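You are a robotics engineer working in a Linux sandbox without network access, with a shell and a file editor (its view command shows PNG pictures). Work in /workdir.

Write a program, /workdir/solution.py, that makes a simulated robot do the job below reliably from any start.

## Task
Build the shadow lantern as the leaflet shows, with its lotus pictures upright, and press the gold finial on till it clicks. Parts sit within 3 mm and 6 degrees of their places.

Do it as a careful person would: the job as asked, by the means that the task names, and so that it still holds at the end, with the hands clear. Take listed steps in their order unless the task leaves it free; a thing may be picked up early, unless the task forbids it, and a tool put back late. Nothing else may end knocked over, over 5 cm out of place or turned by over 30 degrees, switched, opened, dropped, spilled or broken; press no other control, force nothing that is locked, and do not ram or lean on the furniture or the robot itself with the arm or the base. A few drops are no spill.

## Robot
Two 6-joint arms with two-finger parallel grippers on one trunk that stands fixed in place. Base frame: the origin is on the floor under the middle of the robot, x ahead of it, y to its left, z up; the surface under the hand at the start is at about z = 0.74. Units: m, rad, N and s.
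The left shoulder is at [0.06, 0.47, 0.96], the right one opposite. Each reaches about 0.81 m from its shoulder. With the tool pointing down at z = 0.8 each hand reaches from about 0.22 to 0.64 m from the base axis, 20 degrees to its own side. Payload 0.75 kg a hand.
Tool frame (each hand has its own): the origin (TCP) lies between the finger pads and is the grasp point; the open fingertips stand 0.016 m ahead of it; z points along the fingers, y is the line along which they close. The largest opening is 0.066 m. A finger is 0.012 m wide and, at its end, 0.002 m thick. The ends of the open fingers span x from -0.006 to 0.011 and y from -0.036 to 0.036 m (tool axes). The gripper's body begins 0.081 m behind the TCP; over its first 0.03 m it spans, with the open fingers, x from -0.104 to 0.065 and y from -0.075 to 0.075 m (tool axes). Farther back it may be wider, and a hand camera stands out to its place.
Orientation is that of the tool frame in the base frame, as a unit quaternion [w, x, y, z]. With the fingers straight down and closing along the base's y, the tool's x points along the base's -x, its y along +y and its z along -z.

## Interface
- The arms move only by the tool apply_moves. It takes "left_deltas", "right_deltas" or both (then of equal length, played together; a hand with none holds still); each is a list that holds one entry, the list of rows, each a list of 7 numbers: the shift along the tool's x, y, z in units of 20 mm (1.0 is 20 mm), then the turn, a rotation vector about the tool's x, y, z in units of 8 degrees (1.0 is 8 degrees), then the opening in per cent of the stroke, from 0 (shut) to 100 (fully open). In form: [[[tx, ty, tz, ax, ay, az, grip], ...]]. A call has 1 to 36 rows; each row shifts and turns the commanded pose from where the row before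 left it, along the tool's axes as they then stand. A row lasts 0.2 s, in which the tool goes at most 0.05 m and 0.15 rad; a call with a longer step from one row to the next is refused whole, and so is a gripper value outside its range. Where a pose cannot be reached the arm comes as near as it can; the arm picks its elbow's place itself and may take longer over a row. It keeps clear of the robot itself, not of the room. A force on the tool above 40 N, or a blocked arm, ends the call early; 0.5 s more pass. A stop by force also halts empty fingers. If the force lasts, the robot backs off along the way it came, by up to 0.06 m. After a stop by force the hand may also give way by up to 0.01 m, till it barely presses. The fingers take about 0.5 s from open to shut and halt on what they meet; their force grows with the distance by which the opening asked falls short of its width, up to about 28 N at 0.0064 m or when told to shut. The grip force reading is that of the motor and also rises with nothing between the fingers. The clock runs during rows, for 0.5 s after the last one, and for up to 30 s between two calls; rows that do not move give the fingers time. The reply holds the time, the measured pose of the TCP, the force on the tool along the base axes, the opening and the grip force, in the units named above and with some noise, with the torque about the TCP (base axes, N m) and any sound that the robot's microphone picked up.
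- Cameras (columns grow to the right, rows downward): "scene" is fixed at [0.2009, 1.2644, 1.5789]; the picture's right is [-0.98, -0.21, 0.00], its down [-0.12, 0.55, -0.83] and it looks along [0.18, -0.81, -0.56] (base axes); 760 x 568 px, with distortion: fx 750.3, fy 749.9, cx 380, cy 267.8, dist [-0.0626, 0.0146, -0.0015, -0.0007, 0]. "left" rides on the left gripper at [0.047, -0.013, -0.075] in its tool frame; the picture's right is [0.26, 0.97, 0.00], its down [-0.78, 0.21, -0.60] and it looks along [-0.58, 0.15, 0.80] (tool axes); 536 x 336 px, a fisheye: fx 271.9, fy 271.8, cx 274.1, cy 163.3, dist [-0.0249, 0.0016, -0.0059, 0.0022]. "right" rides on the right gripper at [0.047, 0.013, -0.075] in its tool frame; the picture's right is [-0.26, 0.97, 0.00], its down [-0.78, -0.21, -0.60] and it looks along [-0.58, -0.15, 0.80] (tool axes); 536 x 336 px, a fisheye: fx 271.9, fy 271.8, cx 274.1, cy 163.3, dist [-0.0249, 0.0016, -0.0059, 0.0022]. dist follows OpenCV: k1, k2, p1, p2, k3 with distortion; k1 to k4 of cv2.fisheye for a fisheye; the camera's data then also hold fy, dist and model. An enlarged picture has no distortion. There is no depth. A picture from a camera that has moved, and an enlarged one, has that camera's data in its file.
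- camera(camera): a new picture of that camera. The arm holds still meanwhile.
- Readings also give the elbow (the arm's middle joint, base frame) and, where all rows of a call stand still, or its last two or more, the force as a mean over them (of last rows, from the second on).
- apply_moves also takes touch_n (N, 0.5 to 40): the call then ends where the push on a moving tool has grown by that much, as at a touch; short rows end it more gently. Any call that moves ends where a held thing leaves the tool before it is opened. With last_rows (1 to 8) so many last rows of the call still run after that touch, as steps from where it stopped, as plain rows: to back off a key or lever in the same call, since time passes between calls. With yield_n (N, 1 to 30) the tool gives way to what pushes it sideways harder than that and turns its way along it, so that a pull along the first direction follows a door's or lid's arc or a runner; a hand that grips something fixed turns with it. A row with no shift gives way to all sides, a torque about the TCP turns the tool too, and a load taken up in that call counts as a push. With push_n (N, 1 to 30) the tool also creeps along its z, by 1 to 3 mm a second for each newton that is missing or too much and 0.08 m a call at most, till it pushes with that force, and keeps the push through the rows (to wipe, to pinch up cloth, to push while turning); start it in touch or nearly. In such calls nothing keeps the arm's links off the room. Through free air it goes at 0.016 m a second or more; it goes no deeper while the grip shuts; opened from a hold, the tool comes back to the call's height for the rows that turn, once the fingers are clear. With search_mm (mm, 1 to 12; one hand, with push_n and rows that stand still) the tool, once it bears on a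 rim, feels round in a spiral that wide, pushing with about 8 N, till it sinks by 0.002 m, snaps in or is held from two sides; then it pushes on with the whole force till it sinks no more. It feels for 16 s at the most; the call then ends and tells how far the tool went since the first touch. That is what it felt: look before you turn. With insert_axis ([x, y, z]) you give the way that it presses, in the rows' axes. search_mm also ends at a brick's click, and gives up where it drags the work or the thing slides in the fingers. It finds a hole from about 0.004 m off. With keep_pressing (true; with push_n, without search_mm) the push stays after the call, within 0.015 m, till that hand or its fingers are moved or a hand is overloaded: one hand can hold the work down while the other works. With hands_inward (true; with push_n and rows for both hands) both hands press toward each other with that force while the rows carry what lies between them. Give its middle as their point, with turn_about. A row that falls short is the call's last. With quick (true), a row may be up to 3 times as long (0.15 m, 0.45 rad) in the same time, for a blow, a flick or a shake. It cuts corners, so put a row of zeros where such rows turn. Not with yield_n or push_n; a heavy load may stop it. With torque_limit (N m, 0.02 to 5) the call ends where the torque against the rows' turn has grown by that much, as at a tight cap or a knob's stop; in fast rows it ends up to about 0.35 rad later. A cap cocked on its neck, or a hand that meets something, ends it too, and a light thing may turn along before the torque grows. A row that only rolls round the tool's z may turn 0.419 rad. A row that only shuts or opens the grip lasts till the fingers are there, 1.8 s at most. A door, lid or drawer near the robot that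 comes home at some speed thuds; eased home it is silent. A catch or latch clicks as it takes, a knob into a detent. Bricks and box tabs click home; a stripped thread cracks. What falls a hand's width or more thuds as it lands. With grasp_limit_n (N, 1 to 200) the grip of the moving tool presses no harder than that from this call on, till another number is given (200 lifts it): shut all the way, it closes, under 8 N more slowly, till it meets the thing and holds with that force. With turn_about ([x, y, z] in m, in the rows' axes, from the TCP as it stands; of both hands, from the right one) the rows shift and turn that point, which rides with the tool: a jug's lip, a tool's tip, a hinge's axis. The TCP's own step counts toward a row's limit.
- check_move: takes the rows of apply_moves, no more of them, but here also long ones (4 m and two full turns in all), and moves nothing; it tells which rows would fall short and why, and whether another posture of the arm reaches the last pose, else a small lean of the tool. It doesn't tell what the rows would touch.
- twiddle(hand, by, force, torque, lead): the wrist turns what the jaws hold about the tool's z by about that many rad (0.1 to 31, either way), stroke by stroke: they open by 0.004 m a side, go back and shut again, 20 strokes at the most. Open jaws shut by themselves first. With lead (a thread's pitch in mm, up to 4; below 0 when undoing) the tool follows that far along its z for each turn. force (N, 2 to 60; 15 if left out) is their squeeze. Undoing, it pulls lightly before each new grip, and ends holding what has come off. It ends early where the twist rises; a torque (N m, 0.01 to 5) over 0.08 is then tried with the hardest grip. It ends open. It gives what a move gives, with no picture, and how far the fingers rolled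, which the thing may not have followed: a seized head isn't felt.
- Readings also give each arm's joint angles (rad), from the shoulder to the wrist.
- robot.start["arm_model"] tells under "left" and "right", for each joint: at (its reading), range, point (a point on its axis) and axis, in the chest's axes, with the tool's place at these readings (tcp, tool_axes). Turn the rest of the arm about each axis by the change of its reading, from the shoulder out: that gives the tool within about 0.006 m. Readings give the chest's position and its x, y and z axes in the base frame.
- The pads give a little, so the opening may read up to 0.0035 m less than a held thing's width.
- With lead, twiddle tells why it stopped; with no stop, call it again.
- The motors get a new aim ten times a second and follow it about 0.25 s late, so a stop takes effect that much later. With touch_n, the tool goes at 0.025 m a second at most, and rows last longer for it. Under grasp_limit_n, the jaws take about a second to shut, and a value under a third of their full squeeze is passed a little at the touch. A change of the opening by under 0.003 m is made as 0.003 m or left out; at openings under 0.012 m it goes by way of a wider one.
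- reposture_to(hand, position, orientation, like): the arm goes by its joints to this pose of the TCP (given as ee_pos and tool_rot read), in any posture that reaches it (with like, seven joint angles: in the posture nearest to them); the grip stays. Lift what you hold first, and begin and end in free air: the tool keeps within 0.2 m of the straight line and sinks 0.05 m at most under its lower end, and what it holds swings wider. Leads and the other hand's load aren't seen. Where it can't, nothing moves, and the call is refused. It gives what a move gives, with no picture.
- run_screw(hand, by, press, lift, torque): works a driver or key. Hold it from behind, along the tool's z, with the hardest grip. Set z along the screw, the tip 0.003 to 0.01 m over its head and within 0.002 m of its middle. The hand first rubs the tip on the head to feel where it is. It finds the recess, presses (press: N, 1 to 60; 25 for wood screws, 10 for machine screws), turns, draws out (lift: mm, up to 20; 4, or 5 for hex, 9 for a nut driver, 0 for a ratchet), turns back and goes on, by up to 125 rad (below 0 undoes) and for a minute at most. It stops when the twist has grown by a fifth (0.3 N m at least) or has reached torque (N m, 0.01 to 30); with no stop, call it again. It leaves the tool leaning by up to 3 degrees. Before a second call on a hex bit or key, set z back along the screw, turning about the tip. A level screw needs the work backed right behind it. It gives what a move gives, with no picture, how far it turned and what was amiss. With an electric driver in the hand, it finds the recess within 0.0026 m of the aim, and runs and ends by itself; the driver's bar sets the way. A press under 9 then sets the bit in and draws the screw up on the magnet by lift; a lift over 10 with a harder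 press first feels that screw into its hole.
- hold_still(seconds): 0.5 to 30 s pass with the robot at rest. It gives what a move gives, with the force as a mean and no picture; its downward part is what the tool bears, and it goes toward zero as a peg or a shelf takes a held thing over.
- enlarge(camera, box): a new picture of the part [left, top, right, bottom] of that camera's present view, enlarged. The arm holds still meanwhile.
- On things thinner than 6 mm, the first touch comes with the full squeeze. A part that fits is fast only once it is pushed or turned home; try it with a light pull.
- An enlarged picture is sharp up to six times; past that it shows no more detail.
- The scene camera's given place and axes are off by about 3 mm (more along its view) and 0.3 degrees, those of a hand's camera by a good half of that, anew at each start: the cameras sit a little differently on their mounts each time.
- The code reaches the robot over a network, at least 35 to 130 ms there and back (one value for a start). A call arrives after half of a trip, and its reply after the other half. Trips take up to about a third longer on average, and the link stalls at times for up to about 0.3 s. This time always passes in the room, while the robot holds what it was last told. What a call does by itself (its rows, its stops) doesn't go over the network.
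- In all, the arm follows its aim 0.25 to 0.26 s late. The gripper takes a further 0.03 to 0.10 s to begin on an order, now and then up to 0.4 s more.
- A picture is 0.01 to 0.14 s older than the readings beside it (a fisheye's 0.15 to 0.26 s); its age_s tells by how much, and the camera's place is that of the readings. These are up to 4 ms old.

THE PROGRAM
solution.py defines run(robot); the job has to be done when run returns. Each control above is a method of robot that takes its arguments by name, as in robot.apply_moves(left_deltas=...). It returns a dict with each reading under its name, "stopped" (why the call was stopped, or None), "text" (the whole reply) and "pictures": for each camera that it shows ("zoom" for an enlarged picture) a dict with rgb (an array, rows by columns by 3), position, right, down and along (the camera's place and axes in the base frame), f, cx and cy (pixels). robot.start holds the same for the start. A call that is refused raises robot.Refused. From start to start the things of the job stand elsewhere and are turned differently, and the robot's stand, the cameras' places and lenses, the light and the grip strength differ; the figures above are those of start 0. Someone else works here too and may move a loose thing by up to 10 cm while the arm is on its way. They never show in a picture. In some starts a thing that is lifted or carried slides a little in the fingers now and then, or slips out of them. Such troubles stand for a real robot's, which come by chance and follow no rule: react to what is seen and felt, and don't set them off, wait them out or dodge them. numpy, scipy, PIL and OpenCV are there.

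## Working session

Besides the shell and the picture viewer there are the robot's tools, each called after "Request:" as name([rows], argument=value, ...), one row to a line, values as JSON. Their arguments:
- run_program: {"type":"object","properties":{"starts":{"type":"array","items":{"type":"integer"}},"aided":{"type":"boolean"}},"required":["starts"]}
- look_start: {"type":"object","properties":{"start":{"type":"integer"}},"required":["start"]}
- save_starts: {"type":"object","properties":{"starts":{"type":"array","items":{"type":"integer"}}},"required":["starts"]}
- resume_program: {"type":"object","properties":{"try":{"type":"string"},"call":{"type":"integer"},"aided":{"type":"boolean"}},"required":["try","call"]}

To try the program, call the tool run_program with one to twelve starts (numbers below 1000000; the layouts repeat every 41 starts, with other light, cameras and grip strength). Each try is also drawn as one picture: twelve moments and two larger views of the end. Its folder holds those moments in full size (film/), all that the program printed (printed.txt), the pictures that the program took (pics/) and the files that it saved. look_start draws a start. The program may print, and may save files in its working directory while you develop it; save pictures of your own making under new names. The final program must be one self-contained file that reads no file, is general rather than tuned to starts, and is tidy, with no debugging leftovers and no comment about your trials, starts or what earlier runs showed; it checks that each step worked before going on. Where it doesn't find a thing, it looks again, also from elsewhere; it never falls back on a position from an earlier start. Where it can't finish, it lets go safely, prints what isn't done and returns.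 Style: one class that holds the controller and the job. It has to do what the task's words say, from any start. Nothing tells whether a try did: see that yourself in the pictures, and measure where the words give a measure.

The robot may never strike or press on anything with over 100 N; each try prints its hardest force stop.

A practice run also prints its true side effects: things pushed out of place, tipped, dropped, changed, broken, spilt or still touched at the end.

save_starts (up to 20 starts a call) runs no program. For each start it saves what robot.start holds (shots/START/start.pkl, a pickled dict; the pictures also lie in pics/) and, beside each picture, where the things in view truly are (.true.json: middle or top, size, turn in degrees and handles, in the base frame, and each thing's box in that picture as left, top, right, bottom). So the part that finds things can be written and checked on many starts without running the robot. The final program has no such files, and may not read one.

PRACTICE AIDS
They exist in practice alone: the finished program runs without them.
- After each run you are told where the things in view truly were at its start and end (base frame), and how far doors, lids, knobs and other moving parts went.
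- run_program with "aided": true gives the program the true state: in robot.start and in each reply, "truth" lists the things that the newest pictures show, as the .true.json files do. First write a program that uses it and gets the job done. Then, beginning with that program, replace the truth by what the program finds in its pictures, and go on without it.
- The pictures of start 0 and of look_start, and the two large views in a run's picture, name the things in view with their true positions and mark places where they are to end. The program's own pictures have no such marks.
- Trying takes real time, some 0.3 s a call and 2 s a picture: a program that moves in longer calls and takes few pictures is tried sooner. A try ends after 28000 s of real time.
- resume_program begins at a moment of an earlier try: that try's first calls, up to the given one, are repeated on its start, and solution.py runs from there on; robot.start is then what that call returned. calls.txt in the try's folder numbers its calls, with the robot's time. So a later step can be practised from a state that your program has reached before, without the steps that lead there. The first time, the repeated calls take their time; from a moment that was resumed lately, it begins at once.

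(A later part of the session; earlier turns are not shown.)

View /workdir/tmp/m.png

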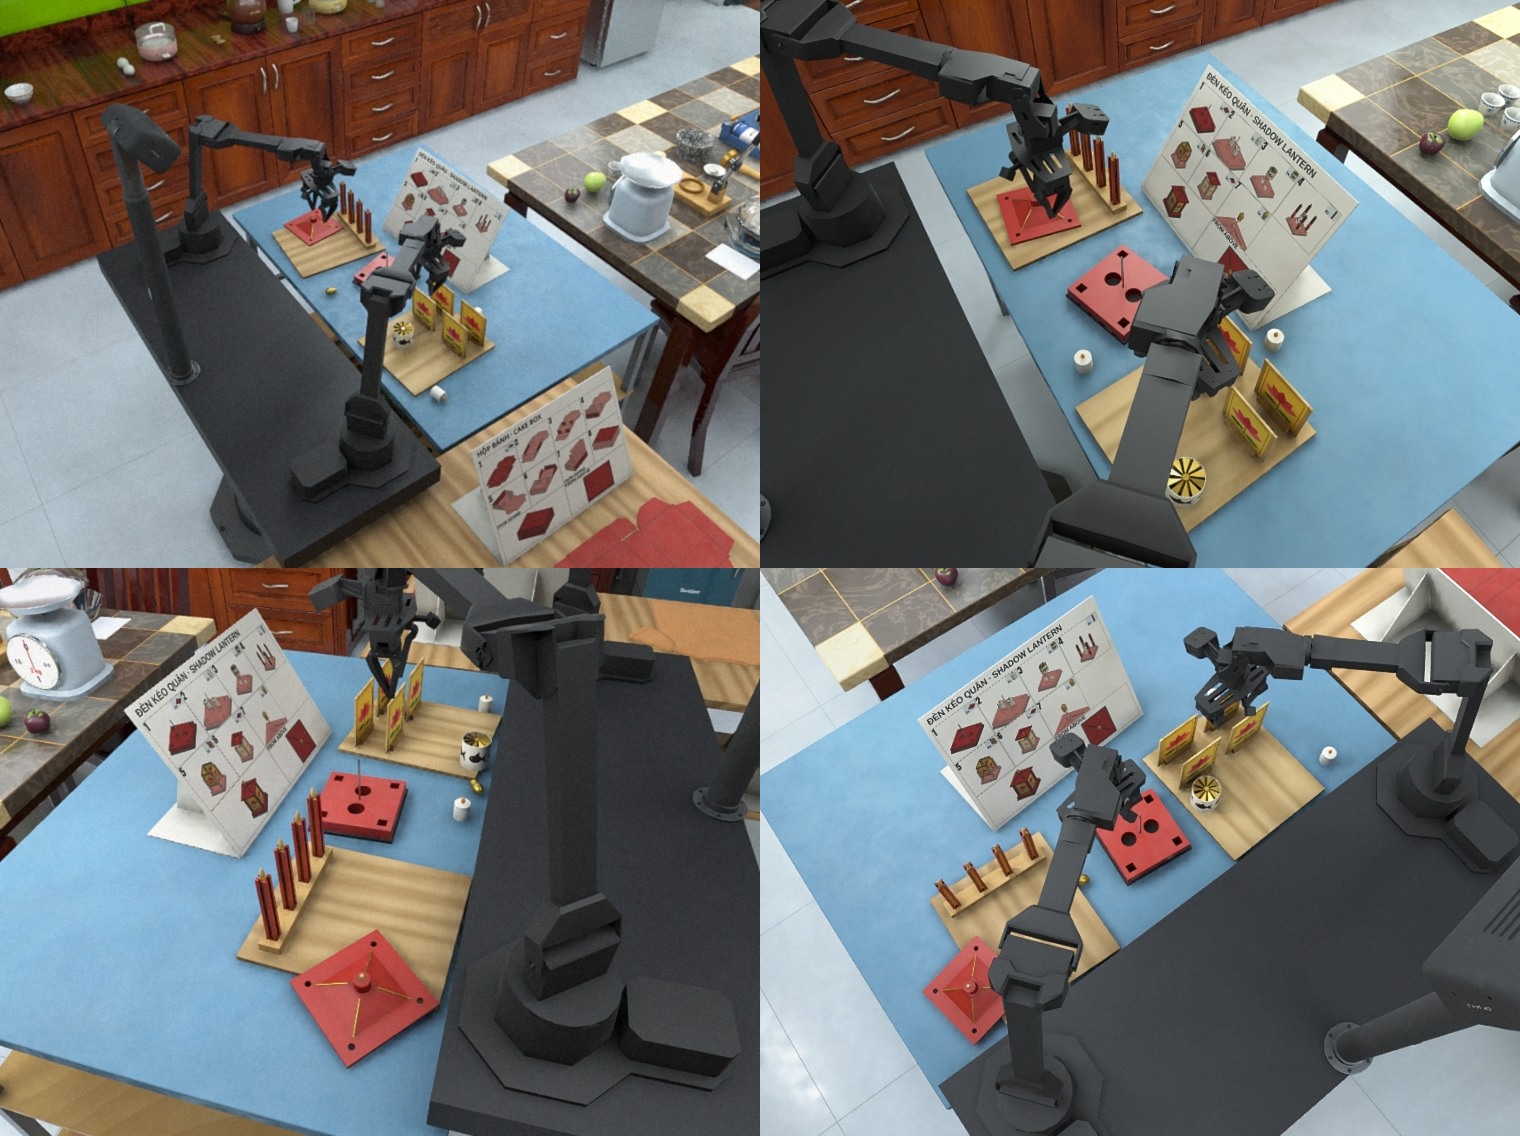

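```bash
cd /workdir; ls; wc -l src/*.py; cat mk.sh; cat solution.py
```

```text
dev
mk.sh
pics
runs
shots
solution.py
src
start0
tmp
  347 src/a_geometry.py
  193 src/b_vision.py
  187 src/c_kinds.py
  320 src/d_motion.py
  189 src/e_survey.py
  129 src/f_plan.py
  263 src/g_job.py
 1628 total
#!/bin/sh
cd /workdir; cat src/*.py > dev/lantern.py; python3 -c "import sys,time; sys.path.insert(0,'dev'); t=time.time(); import lantern; print('ok',round(time.time()-t,2),len(open('dev/lantern.py').readlines()))"
import sys; sys.path.insert(0,'/workdir/dev')
import hooks
def run(robot): hooks.run(robot)
```

```bash
cd /workdir; cat src/a_geometry.py src/c_kinds.py
```

```text
"""Builds the shadow lantern with two arms, guided by the two hand cameras.

The arms are first calibrated on pictures of the lantern base and the table is surveyed. Each part is then
found by fitting a model to its edges, picked up, passed on where one grasp cannot do both ends of the trip,
lined up over its seat while the other hand watches, lowered, and checked.
"""
import re
from functools import lru_cache, partial
from itertools import product
from types import SimpleNamespace as Record

import cv2
import numpy as np
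from scipy.optimize import least_squares
from scipy.sparse.csgraph import dijkstra
from scipy.spatial import ConvexHull
from scipy.spatial.transform import Rotation

MM = 0.001
DEGREE = np.pi / 180
X, Y, Z = range(3)
RED, WOOD, WHITE, GOLD, DARK = range(5)
TABLE = 0.74
LAYER = TABLE + 0.065
STROKE = 0.066


# Poses: 4 x 4 matrices, singly or in batches.

def shift(x=0.0, y=0.0, z=0.0):
    x, y, z = np.broadcast_arrays(x, y, z)
    pose = np.tile(np.eye(4), x.shape + (1, 1))
    pose[..., X, 3], pose[..., Y, 3], pose[..., Z, 3] = x, y, z
    return pose


def turn(axis, angle):
    i, j = (axis + 1) % 3, (axis + 2) % 3
    pose = np.tile(np.eye(4), np.shape(angle) + (1, 1))
    pose[..., i, i] = pose[..., j, j] = np.cos(angle)
    pose[..., j, i] = np.sin(angle)
    pose[..., i, j] = -np.sin(angle)
    return pose


def inverse(pose):
    result = pose.copy()
    result[..., :3, :3] = np.swapaxes(pose[..., :3, :3], -1, -2)
    result[..., :3, 3:] = -result[..., :3, :3] @ pose[..., :3, 3:]
    return result


def apply(pose, points):
    return np.atleast_2d(points) @ np.swapaxes(pose[..., :3, :3], -1, -2) + pose[..., None, :3, 3]


def nudged(pose, change):
    """The pose shifted by change[:3] and turned about its own origin by the rotation vector change[3:]."""
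    result = pose.copy()
    result[:3, :3] = Rotation.from_rotvec(change[3:]).as_matrix() @ pose[:3, :3]
    result[:3, 3] += change[:3]
    return result


def difference(pose, other):
    """The change that nudges other onto pose."""
    rotation = Rotation.from_matrix(pose[..., :3, :3] @ np.swapaxes(other[..., :3, :3], -1, -2))
    return np.concatenate([pose[..., :3, 3] - other[..., :3, 3], rotation.as_rotvec()], axis=-1)


def length(vectors):
    return np.linalg.norm(vectors, axis=-1)


def ramp(values, zero, one):
    return np.clip((values - zero) / (one - zero), 0, 1)


def disc(radius, step):
    """Level shifts on a grid, within a radius."""
    line = np.arange(-round(radius / step), round(radius / step) + 1) * step
    shifts = np.array(list(product(line, line, [0])))
    return shifts[length(shifts) <= radius + 1e-9]


# Shapes: unions of convex solids, given in millimetres.

def block(width, depth, bottom, top, x=0, y=0):
    return np.array(list(product((x - width / 2, x + width / 2), (y - depth / 2, y + depth / 2), (bottom, top))))


def circle(radius, z, x=0, y=0, sides=24):
    angles = (np.arange(sides) + 0.5) * 2 * np.pi / sides
    return np.column_stack([x + radius * np.cos(angles), y + radius * np.sin(angles), np.full(sides, z)])


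def lathe(*profile, sides=24):
    return np.vstack([circle(radius, z, sides=sides) for radius, z in profile])


def square(*profile):
    return np.vstack([block(width, width, z, z)[::2] for width, z in profile])


def solid(corners, colour=None, spacing=6):
    """A convex solid with its faces, its edges (matched in pictures if it has a colour) and points on them."""
    corners = np.asarray(corners, float) * MM
    hull = ConvexHull(corners)
    normals = hull.equations[:, :3]
    edges = np.array([[corners[face[k - 1]], corners[face[k - 2]], normals[i], normals[j], normals[i] + normals[j]]
                      for i, face in enumerate(hull.simplices) for k, j in enumerate(hull.neighbors[i])
                      if j > i and normals[i] @ normals[j] < 1 - 1e-6])
    points = np.vstack([np.linspace(a, b, int(length(b - a) / (spacing * MM)) + 2) for a, b in edges[:, :2]])
    points = points[np.unique(np.round(points / (2 * MM)), axis=0, return_index=True)[1]]
    return bounded(Record(planes=np.unique(hull.equations.round(6), axis=0), edges=edges, points=points,
                          corners=corners[hull.vertices], colour=colour))


def bounded(item):
    item.low, item.high = item.corners.min(0), item.corners.max(0)
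    item.centre = (item.low + item.high) / 2
    item.radius = length(item.corners - item.centre).max()
    return item


def rim(points, sunk):
    """The edges round an opening, whose points run anticlockwise as seen from outside. If it shows a sunken patch,
    that patch's border is only drawn where the opening's wall is out of sight."""
    ends = np.array(points) * MM, np.roll(points, 1, axis=0) * MM
    sides = (ends[0] - ends[1]) / length(ends[0] - ends[1])[:, None]
    normals = np.cross(np.roll(sides, 1, axis=0), sides)
    normals /= length(normals)[:, None]
    inward = np.cross(normals, sides)
    return np.stack([*ends, normals, *((0.4 * normals - inward, -inward) if sunk else (normals, inward))], axis=1)


def model(*solids, holes=(), marks=()):
    """A shape made of solids; holes are the rims of openings in its red faces, marks those of golden patches."""
    groups = [(item.edges, item.colour, False) for item in solids if item.colour is not None]
    groups += [(rim(points, False), RED, True) for points in holes] + [(rim(points, True), GOLD, True) for points in marks]
    return bounded(Record(solids=solids, corners=np.vstack([item.corners for item in solids]),
                          edges=np.reshape([edge for edges, _, _ in groups for edge in edges], (-1, 5, 3)),
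                          colours=np.array([colour for edges, colour, _ in groups for _ in edges], int),
                          rims=np.array([is_rim for edges, _, is_rim in groups for _ in edges], bool)))


def body(name, shape, pose=np.eye(4), parent=None):
    return Record(name=name, shape=shape, pose=pose, parent=parent)


def world(node, view=None):
    """The pose of a node in the base frame; with a view, as the hands stood when that was taken."""
    if node.parent is not None:
        return world(node.parent, view) @ node.pose
    return view.hands.get(node.name, node.pose) if view else node.pose


def rides_on(node, carrier):
    return node is carrier or (node.parent is not None and rides_on(node.parent, carrier))


def attach(node, parent):
    node.pose = world(node) if parent is None else inverse(world(parent)) @ world(node)
    node.parent = parent


CORNERS = [(55, 55), (55, -55), (-55, -55), (-55, 55)]
BASE = model(solid(block(155.4, 155.4, 0, 7.5), DARK), solid(block(147.8, 147.8, 7.5, 27.3), RED),
             solid(lathe((2, 27.3), (2, 118), sides=4)),
             holes=[circle(15.8, 27.3, x) for x in (-27, 27)] + [circle(11.9, 27.3, *xy, 4) for xy in CORNERS])
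LIGHT = model(solid(lathe((14, 0), (15, 1), (15, 32.5), (14, 33.5)), WHITE),
              solid(lathe((2.6, 33.5), (4.3, 38), (0.8, 47), sides=12), GOLD))
DRUM = model(solid(lathe((29, 0), (29, 56)), WHITE), marks=[circle(28.1, 56)])
POST = model(solid(square((13.3, 0), (16, 1.4), (16, 138.6), (13.3, 140)), RED),
             solid(lathe((3.65, 140), (3.65, 149), (1.2, 155), sides=12), WOOD))
PANEL = model(solid(block(100.5, 3.6, 0, 118.3), WOOD),
              marks=[[(side * x, side * 1.8, z) for x, z in ((43.2, 7), (-43.2, 7), (-43.2, 111.3), (43.2, 111.3))]
                     for side in (-1, 1)])
ROOF = model(solid(block(148, 148, 0, 6), RED), solid(square((92, 6), (26, 30)), RED),
             solid(lathe((11.5, 30), (11.5, 44)), RED),
             solid(lathe((3.6, 44), (3.6, 52), (2.6, 53), sides=12), WOOD),
             holes=[circle(4.8, 6, *xy, 12) for xy in CORNERS])
FINIAL = model(solid(lathe((9, 0), (9, 10.4), sides=20), GOLD),
               solid(lathe((9, 10.4), (11, 15.8), (11, 24), (5.5, 31.4), (1.6, 34), sides=20), GOLD))
LANTERN = model(solid(block(126, 126, 27, 147.5)), solid(block(148, 148, 147.5, 163)),
                solid(square((92, 153.5), (23, 180), (23, 191))))
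BOARD = model(solid(block(260, 300, 0, 10), WOOD))
POST_SLOTS = list(product((-90, -30, 30, 90), [105]))
POST_RACK = model(solid(block(215, 34, 10, 26, 0, 105)))
PANEL_SLOTS = list(product((-66, 66), (41, 111)))
PANEL_RACK = model(*[solid(block(80, 25, 10, 26, *xy)) for xy in PANEL_SLOTS])
LEAFLET = model(solid(np.vstack([block(420, 3, 0, 0, 0, -76), block(420, 3, 265, 265, 0, 76)]), WHITE),
                solid(np.vstack([block(400, 180, 0, 0, 0, 25), block(400, 1, 240, 240, 0, 70)])))
PLATFORM = body("platform", model(solid(block(600, 1250, 600, 835, -130), spacing=3000)))
FURNITURE = [body("table", model(solid(block(2000, 3000, 600, TABLE / MM, 500), spacing=3000))), PLATFORM,
             body("next table", model(solid(block(1000, 600, 600, 1020, 650, -940), spacing=3000))),
             *[body("shoulder", model(solid(block(300, 180, 835, 1000, 0, y), spacing=30))) for y in (-470, 470)]]
UPPER_ARM = model(solid(block(130, 100, 0, 340, 25), spacing=25))
FOREARM = model(solid(block(80, 90, -40, 320), spacing=20))
PALM = [solid(block(64, 152, -108, -70, -6), spacing=8), solid(block(56, 60, -200, -108, -8), spacing=12),
        solid(block(75, 42, -136, -90, -75.5), spacing=10), solid(block(39, 50, -92, -78, 45.5), spacing=10)]


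@lru_cache(maxsize=None)
def fingers(narrow, wide):
    """The room that the fingers take at all openings from narrow to wide (whole millimetres)."""
    sections = [(16, 0, 11, 0, 2), (0, -9, 15, 0, 10), (-42, -32, 32, 4, 28), (-70, -26, 26, 6, 28)]
    return model(*[solid([(x, side * y, z) for z, back, front, inner, outer in pair for x in (back, front)
                          for y in (narrow / 2 + inner, wide / 2 + outer)], spacing=5)
                   for side in (-1, 1) for pair in zip(sections, sections[1:])])


@lru_cache(maxsize=None)
def gripper(narrow, wide):
    return model(*fingers(narrow, wide).solids, *PALM)


# Distances and lines of sight.

def outside(item, points):
    return np.maximum(item.low - points, points - item.high).max(-1)


def distance(item, points, reach):
    """For each row of points, how near it comes to a solid (negative inside), counted up to reach."""
    gaps = np.minimum(outside(item, points), reach)
    near = gaps < reach
    gaps[near] = np.maximum(gaps[near], (points[near] @ item.planes[:, :3].T + item.planes[:, 3]).max(1))
    return np.minimum(gaps.min(1), reach)


def clearance(shape, poses, bodies, reach=0.03):
    """For each pose of a shape, its distance from the nearest of the bodies, counted up to reach."""
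    gaps = np.full(len(poses), reach)
    for other in bodies:
        local = inverse(world(other)) @ poses
        close = np.flatnonzero(outside(other.shape, apply(local, shape.centre)[:, 0]) < shape.radius + reach)
        for own in shape.solids if len(close) else ():
            corners = apply(local[close], own.corners)
            low, high = corners.min(1), corners.max(1)
            for item in other.shape.solids:
                near = close[(np.maximum(item.low - high, low - item.high).max(1) < gaps[close]) & (gaps[close] > 0)]
                if len(near):
                    there = distance(item, apply(local[near], own.points), reach)
                    back = distance(own, apply(inverse(local[near]), item.points), reach)
                    gaps[near] = np.minimum(gaps[near], np.minimum(there, back))
    return gaps


def hidden(eye, points, bodies):
    """Which of the points the bodies hide from the eye."""
    covered = np.zeros(len(points), bool)
    for other in bodies:
        local = inverse(world(other))
        start = apply(local, eye)[0]
        rays = apply(local, points) - start
        squares = (rays * rays).sum(1)

        def passing(item):
            along = np.clip(rays @ (item.centre - start) / squares, 0, 1)
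            return np.flatnonzero(~covered & (length(start + rays * along[:, None] - item.centre) < item.radius))

        for item in other.shape.solids if len(passing(other.shape)) else ():
            near = passing(item)
            slopes = rays[near] @ item.planes[:, :3].T
            steps = -(item.planes @ np.append(start, 1) + 1e-4) / np.where(np.abs(slopes) < 1e-12, 1e-12, slopes)
            covered[near] = (np.where(slopes < 0, steps, 0).max(1, initial=0)
                             < np.where(slopes >= 0, steps, 1).min(1, initial=1))
    return covered


# Kinematics. Joint angles are signed so that both arms share them; the wrist is always bent the same way.

UPPER, CRANK, HAND = 0.3, 0.06, 0.2
CRANK_ANGLE = np.arctan2(CRANK, UPPER)
LOWEST = np.array([-2.2, -1.5, 0.5, -2.95, 0.3, -2.95])
HIGHEST = np.array([2.2, 1.14, 2.6, 2.95, 2.0, 2.95])
HOME = np.array([0, -0.6, 1.85, 0, 1.6, 0])
FRICTION = np.array([6, 11, 8, 3, 3, 6]) * 1e-3
STIFFNESS = np.array([43, 265, 227, 78, 37, 10.4])


def links(arm, joints):
    """The poses of the upper arm, the forearm and the tool."""
    q = np.moveaxis(joints, -1, 0)
    upper = arm.footing @ turn(Z, q[0]) @ turn(Y, q[1])
    fore = upper @ shift(CRANK, 0, UPPER) @ turn(Y, q[2]) @ turn(Z, q[3])
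    return upper, fore, fore @ shift(z=UPPER) @ turn(Y, q[4]) @ turn(Z, q[5]) @ shift(z=HAND)


def forward(arm, joints):
    return links(arm, joints)[2]


def solve(arm, tool):
    """The joint angles for a pose of the tool; out of reach, those of the stretched arm."""
    tool = inverse(arm.footing) @ tool
    x, y, z = np.moveaxis(tool[..., :3, 3] - HAND * tool[..., :3, Z], -1, 0)
    upper = np.hypot(CRANK, UPPER)
    bend = np.arccos(np.clip((x * x + y * y + z * z - upper ** 2 - UPPER ** 2) / (2 * upper * UPPER), -1, 1))
    waist = np.arctan2(y, x)
    lean = np.arctan2(np.hypot(x, y), z) - np.arctan2(UPPER * np.sin(bend), upper + UPPER * np.cos(bend))
    rest = turn(Y, -lean - bend) @ turn(Z, -waist) @ tool
    return np.stack([waist, lean - CRANK_ANGLE, bend + CRANK_ANGLE, np.arctan2(rest[..., Y, Z], rest[..., X, Z]),
                     np.arccos(np.clip(rest[..., Z, Z], -1, 1)), np.arctan2(rest[..., Z, Y], -rest[..., Z, X])], -1)


def strain(joints):
    """How awkward a posture is: infinite beyond the working range, growing towards its ends."""
    room = np.minimum(joints - LOWEST, HIGHEST - joints)
    cost = ramp(room, 0.35, 0) ** 2 @ [1, 1, 2, 1, 2, 1] + 0.15 * np.abs(joints[..., [3, 5]]).sum(-1)
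    return np.where(room.min(-1) > 0, cost, np.inf)


def sag(joints):
    """How far the arm's weight turns each joint beyond its aim."""
    angles = joints[1] + CRANK_ANGLE, joints[1] + joints[2], joints[3], joints[4]
    (upper, slope, roll, wrist), (_, level, straight, ahead) = np.sin(angles), np.cos(angles)
    elbow = 9 * slope + 2.6 * (slope * ahead + level * straight * wrist)
    return 1e-3 * np.array([0, 21 * upper + 0.9 * elbow, elbow, -9 * slope * roll * wrist,
                            4.4 * (level * wrist + slope * straight * ahead), 0])


def yielding(arm, joints, point, forces):
    """For each force, the change of the joints' aims by which a point of the tool pushes with it."""
    places = apply(forward(arm, joints + 1e-4 * np.eye(7, 6, -1)), point)[:, 0]
    return forces @ (places[1:] - places[0]).T / 1e-4 / STIFFNESS


def between(start, end):
    """Closely spaced postures on the straight way from start to end."""
    return np.linspace(start, end, int((np.abs(end - start) * [1, 1, 1, 0.5, 0.5, 0.3]).max() / 0.025) + 2)


def rows_needed(tools):
    """How many rows each step between the poses takes at full speed."""
    steps = difference(tools[1:], tools[:-1])
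    return np.maximum(length(steps[:, :3]) / 0.046, length(steps[:, 3:]) / 0.14)


def paced(arm, start, end):
    """One posture a row on the straight way from start to end, starting and stopping gently."""
    postures = between(start, end)
    times = np.append(0, np.cumsum(rows_needed(forward(arm, postures))))
    progress = np.cumsum([0.4, *np.ones(int(times[-1] * 1.05)), 0.45, 0.15, 0])
    shares = np.interp(progress / progress[-1] * times[-1], times, np.linspace(0, 1, len(times)))
    return start + np.outer(shares, end - start)


# Helpers for looking.

LOOSE_THINGS = [body("loose things", model(solid(block(2000, 3000, 600, LAYER / MM, 500), spacing=3000)))]
UNSURVEYED = [body("unsurveyed table", model(solid(block(900, 2000, 600, 925, 620), spacing=3000))),
              body("unsurveyed back", model(solid(block(500, 2000, 600, 1020, 830), spacing=3000)))]


def spread(level, height, tilt, yaw):
    """How far a pose may be off: along x and y and along z in millimetres, in tilt and in yaw in degrees."""
    return np.array([level * MM, level * MM, height * MM, tilt * DEGREE, tilt * DEGREE, yaw * DEGREE])


def yawed(pose, first, last, step):
    """A pose turned about the vertical through its origin by a range of angles in degrees."""
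    return [nudged(pose, [0, 0, 0, 0, 0, angle * DEGREE]) for angle in np.arange(first, last + step / 2, step)]


def leaning(pose):
    """A pose, and others that lean a little to each side."""
    return [nudged(pose, [0, 0, 0, x * DEGREE, y * DEGREE, 0]) for x, y in ((0, 0), (2, 0), (-2, 0), (0, 2), (0, -2))]


def around(centre, radius):
    """Points that mark out a level square."""
    return centre + radius * np.array([[0, 0, 0], [1, 0, 0], [-1, 0, 0], [0, 1, 0], [0, -1, 0]])


def middle(thing):
    return apply(world(thing), thing.shape.centre)[0]


def outline(thing, margin=0.0):
    """The corners of a box round a thing."""
    ends = zip(thing.shape.low - margin, thing.shape.high + margin)
    return apply(world(thing), np.array(list(product(*ends))))


def make_arm(name, start):
    picture = start["pictures"][name]
    camera = shift(*picture["position"])
    camera[:3, :3] = Rotation.from_matrix(np.column_stack([picture[k] for k in ("right", "down", "along")])).as_matrix()
    mount = inverse(read_pose(start, name)) @ camera
    given = Record(footing=shift(0.06, 0.47 if name == "left" else -0.47, 0.96), mount=mount)
    return Record(name=name, given=given, footing=given.footing, mount=mount, offsets=np.zeros(6), parent=None,
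                  shoulder=given.footing[:3, 3], lens=picture, load=None, grip=100, rising=np.ones(6, int),
                  lag=np.zeros((2, 6)), reserved=[], stopped=False)


def corrected(arm, errors):
    """An arm's geometry with the errors of its joints' zeros, its camera's mount and its footing."""
    return Record(offsets=errors[:6], mount=nudged(arm.given.mount, errors[6:12]),
                  footing=nudged(arm.given.footing, errors[12:]))


def read_pose(reply, name):
    pose = shift(*reply[name + "_ee_pos"])
    pose[:3, :3] = Rotation.from_quat(np.roll(reply[name + "_tool_rot"], -1)).as_matrix()
    return pose


def lens_pixels(arm, cameras, points):
    """Where points lie in the hand camera's own fisheye picture."""
    local = apply(inverse(cameras), points)
    radii = length(local[..., :2])[..., None] + 1e-9
    angles = local[..., :2] / radii * np.arctan2(radii, local[..., 2:])
    return arm.lens["f"] * angles + [arm.lens["cx"], arm.lens["cy"]]


def cut_off(arm, cameras, points):
    """Which points lie outside the hand camera's picture or behind its own fingers."""
    pixels, width = lens_pixels(arm, cameras, points), round(arm.width / MM)
    local = apply(arm.mount @ inverse(cameras), points).reshape(-1, 3)
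    behind = hidden(arm.mount[:3, 3], local, [body("fingers", fingers(width, width))]).reshape(len(cameras), -1)
    return behind | (np.abs(pixels - [arm.lens["cx"], arm.lens["cy"]]).max(-1) > 0.95 * arm.lens["cy"])


def in_band(arm, cameras, points):
    """Which points lie in the band of the hand camera's view that the fingers leave free."""
    across, down = np.moveaxis(lens_pixels(arm, cameras, points), -1, 0)
    return (np.abs(across - arm.lens["cx"]) < 0.66 * arm.lens["f"]) & (down > 0) & (down < arm.lens["cy"])


def directions(eyes, points):
    rays = eyes[..., None, :] - points
    return rays / length(rays)[..., None]


def novelty(arm, centre, earlier, cameras, postures):
    """A merit for cameras that look at a point from other sides and postures than earlier ones."""
    if not earlier:
        return 0
    before = (forward(arm, np.array(earlier)) @ arm.mount)[:, :3, 3]
    sides = length(directions(cameras[:, :3, 3], centre) - directions(before, centre)[:, 0])
    return (2 * sides + 0.6 * np.minimum(length(postures[:, None] - np.array(earlier)), 2.5)).min(1)


def showing(views, thing, scene, count=5):
    """The views that show a thing best."""
    points = apply(world(thing), (thing.shape.corners[::3] + thing.shape.centre) / 2)
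    ratings = []
    for view in views:
        pixels, depths = project(view, points)
        seen = in_picture(view, pixels)
        seen[seen] = ~hidden(view.pose[:3, 3], points[seen], [x for x in scene if x is not thing] + view.blockers)
        ratings.append(seen.mean() * view.focal / length(points.mean(0) - view.pose[:3, 3]))
    return [views[k] for k in np.argsort(ratings)[::-1][:count] if ratings[k] > 0]


def resting(shape, rotation, x, y, floor):
    """The pose in which a shape, so turned, has its middle over a point and just touches the floor."""
    pose = shift(*(np.array([x, y, 0]) - apply(rotation, shape.centre)[0])) @ rotation
    corners = apply(pose, shape.corners)
    return shift(z=(floor(corners) - corners[:, Z]).max()) @ pose


def stances(tilts, period=360, step=30):
    """Rotations by which a part may lie: tilts of its axis and turns about the vertical, in degrees."""
    return [turn(Z, yaw * DEGREE) @ turn(X, tilt * DEGREE)
            for tilt in tilts for yaw in (range(0, period, step) if tilt % 180 or period < 360 else [0])]


# The kinds of parts and the ways to hold them.

def turns(count):
    return turn(Z, np.arange(count) * 2 * np.pi / count)


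def grasps(depth, *holds, swivels=(0,)):
    """Poses of the tool in a part's frame. A hold gives x and z of the point between the pads, which lies depth
    ahead of the TCP, and the first and last tilt of the tool; all in millimetres and degrees."""
    return np.array([turn(Z, swivel * DEGREE) @ shift(x * MM, 0, z * MM) @ turn(Y, np.pi + tilt * DEGREE)
                     @ turn(Z, flip) @ shift(-3 * MM, 0, -depth * MM)
                     for x, z, first, last in holds for tilt in range(first, last + 1, 15)
                     for swivel in swivels for flip in (0, np.pi)])


def opening(kind, slack):
    """The width, in whole millimetres, that leaves some slack on either side of a part."""
    return min(round(kind.thickness + 2 * slack), round(STROKE / MM))


def clear_of(tools, height):
    """How far the tool has to rise from each pose for its fingers to be above a height."""
    return height - apply(tools, fingers(0, 0).corners)[..., Z].min(-1)


def above(tool, height):
    """The pose at a height above the tool's, on a way that stays in the plane between its fingers."""
    across = tool[:3, Y]
    return shift(*height * (np.eye(3)[Z] - across[Z] * across) / (1 - across[Z] ** 2)) @ tool


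def headroom(tools, shape, pose, mouth=0.0):
    """How far above each pose of the tool it is free to travel, both with and without the part at its pose."""
    heights = apply(pose, shape.corners)[:, Z]
    return np.maximum(clear_of(tools, max(heights.max(), LAYER)), max(LAYER - heights.min(), mouth)) + 0.022


def make_seat(name, parent, x, y, z, yaw, mouth):
    """The place of a part on its parent; mouth is how far above it the two first meet."""
    return Record(name=name, kind=KINDS[name], shape=KINDS[name].shape, parent=parent, mouth=mouth * MM, part=None,
                  ready=True, pose=shift(x * MM, y * MM, z * MM) @ turn(Z, yaw * DEGREE))


# A cue is the colour, height and size of a patch that gives a part away. Turns are those that leave it looking the
# same, drops the heights above its seat at which it may be let go, and squeeze the hardest grip that it bears.
KINDS = {
    "tea light": Record(shape=LIGHT, cues=[(WHITE, 0.025, 0.022)], stances=stances((0, 70, 90)), turns=turns(24),
                        grasps=grasps(10, (0, 25, 0, 135)), thickness=30, squeeze=200, drops=(3, 7, 11), slender=False),
    "drum": Record(shape=DRUM, cues=[(GOLD, 0.06, 0.045), (WHITE, 0.04, 0.045)], stances=stances((0, 10, 17, 90)), turns=turns(24),
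                   grasps=grasps(4, (0, 42, 0, 75)), thickness=58, squeeze=6, drops=(0,), slender=False),
    "post": Record(shape=POST, cues=[(RED, 0.015, 0.014)], stances=stances([90], step=8), turns=turns(4),
                   grasps=grasps(3, (0, 128, 0, 75), (0, 108, 30, 90), (0, 70, 60, 90)),
                   thickness=16, squeeze=200, drops=(0,), slender=True),
    "panel": Record(shape=PANEL, cues=[(GOLD, 0.008, 0.08)], stances=stances([90], step=8), turns=turns(2),
                    grasps=grasps(4, *[(x, 114, 0, 60) for x in (-25, 0, 25)], (44, 112, 30, 90), (47, 70, 60, 90)),
                    thickness=4, squeeze=200, drops=(0, 12, 24), slender=True),
    "roof": Record(shape=ROOF, cues=[(RED, 0.025, 0.12)], stances=stances([0], 90, 6), turns=turns(4),
                   grasps=grasps(9, (0, 39, 0, 45), swivels=range(0, 90, 15)),
                   thickness=23, squeeze=200, drops=(0,), slender=False),
    "finial": Record(shape=FINIAL, cues=[(GOLD, 0.015, 0.016)], stances=stances((0, 90, 110)), turns=turns(24),
                     grasps=grasps(10, (0, 19.5, 0, 135)), thickness=22, squeeze=200, drops=(0,), slender=False),
}
MEETINGS = (shift(*np.array(list(product((0.3, 0.38, 0.46), np.arange(-0.2, 0.3, 0.1), (0.86, 0.94)))).T)[:, None]
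            @ turns(24)).reshape(-1, 4, 4)
```

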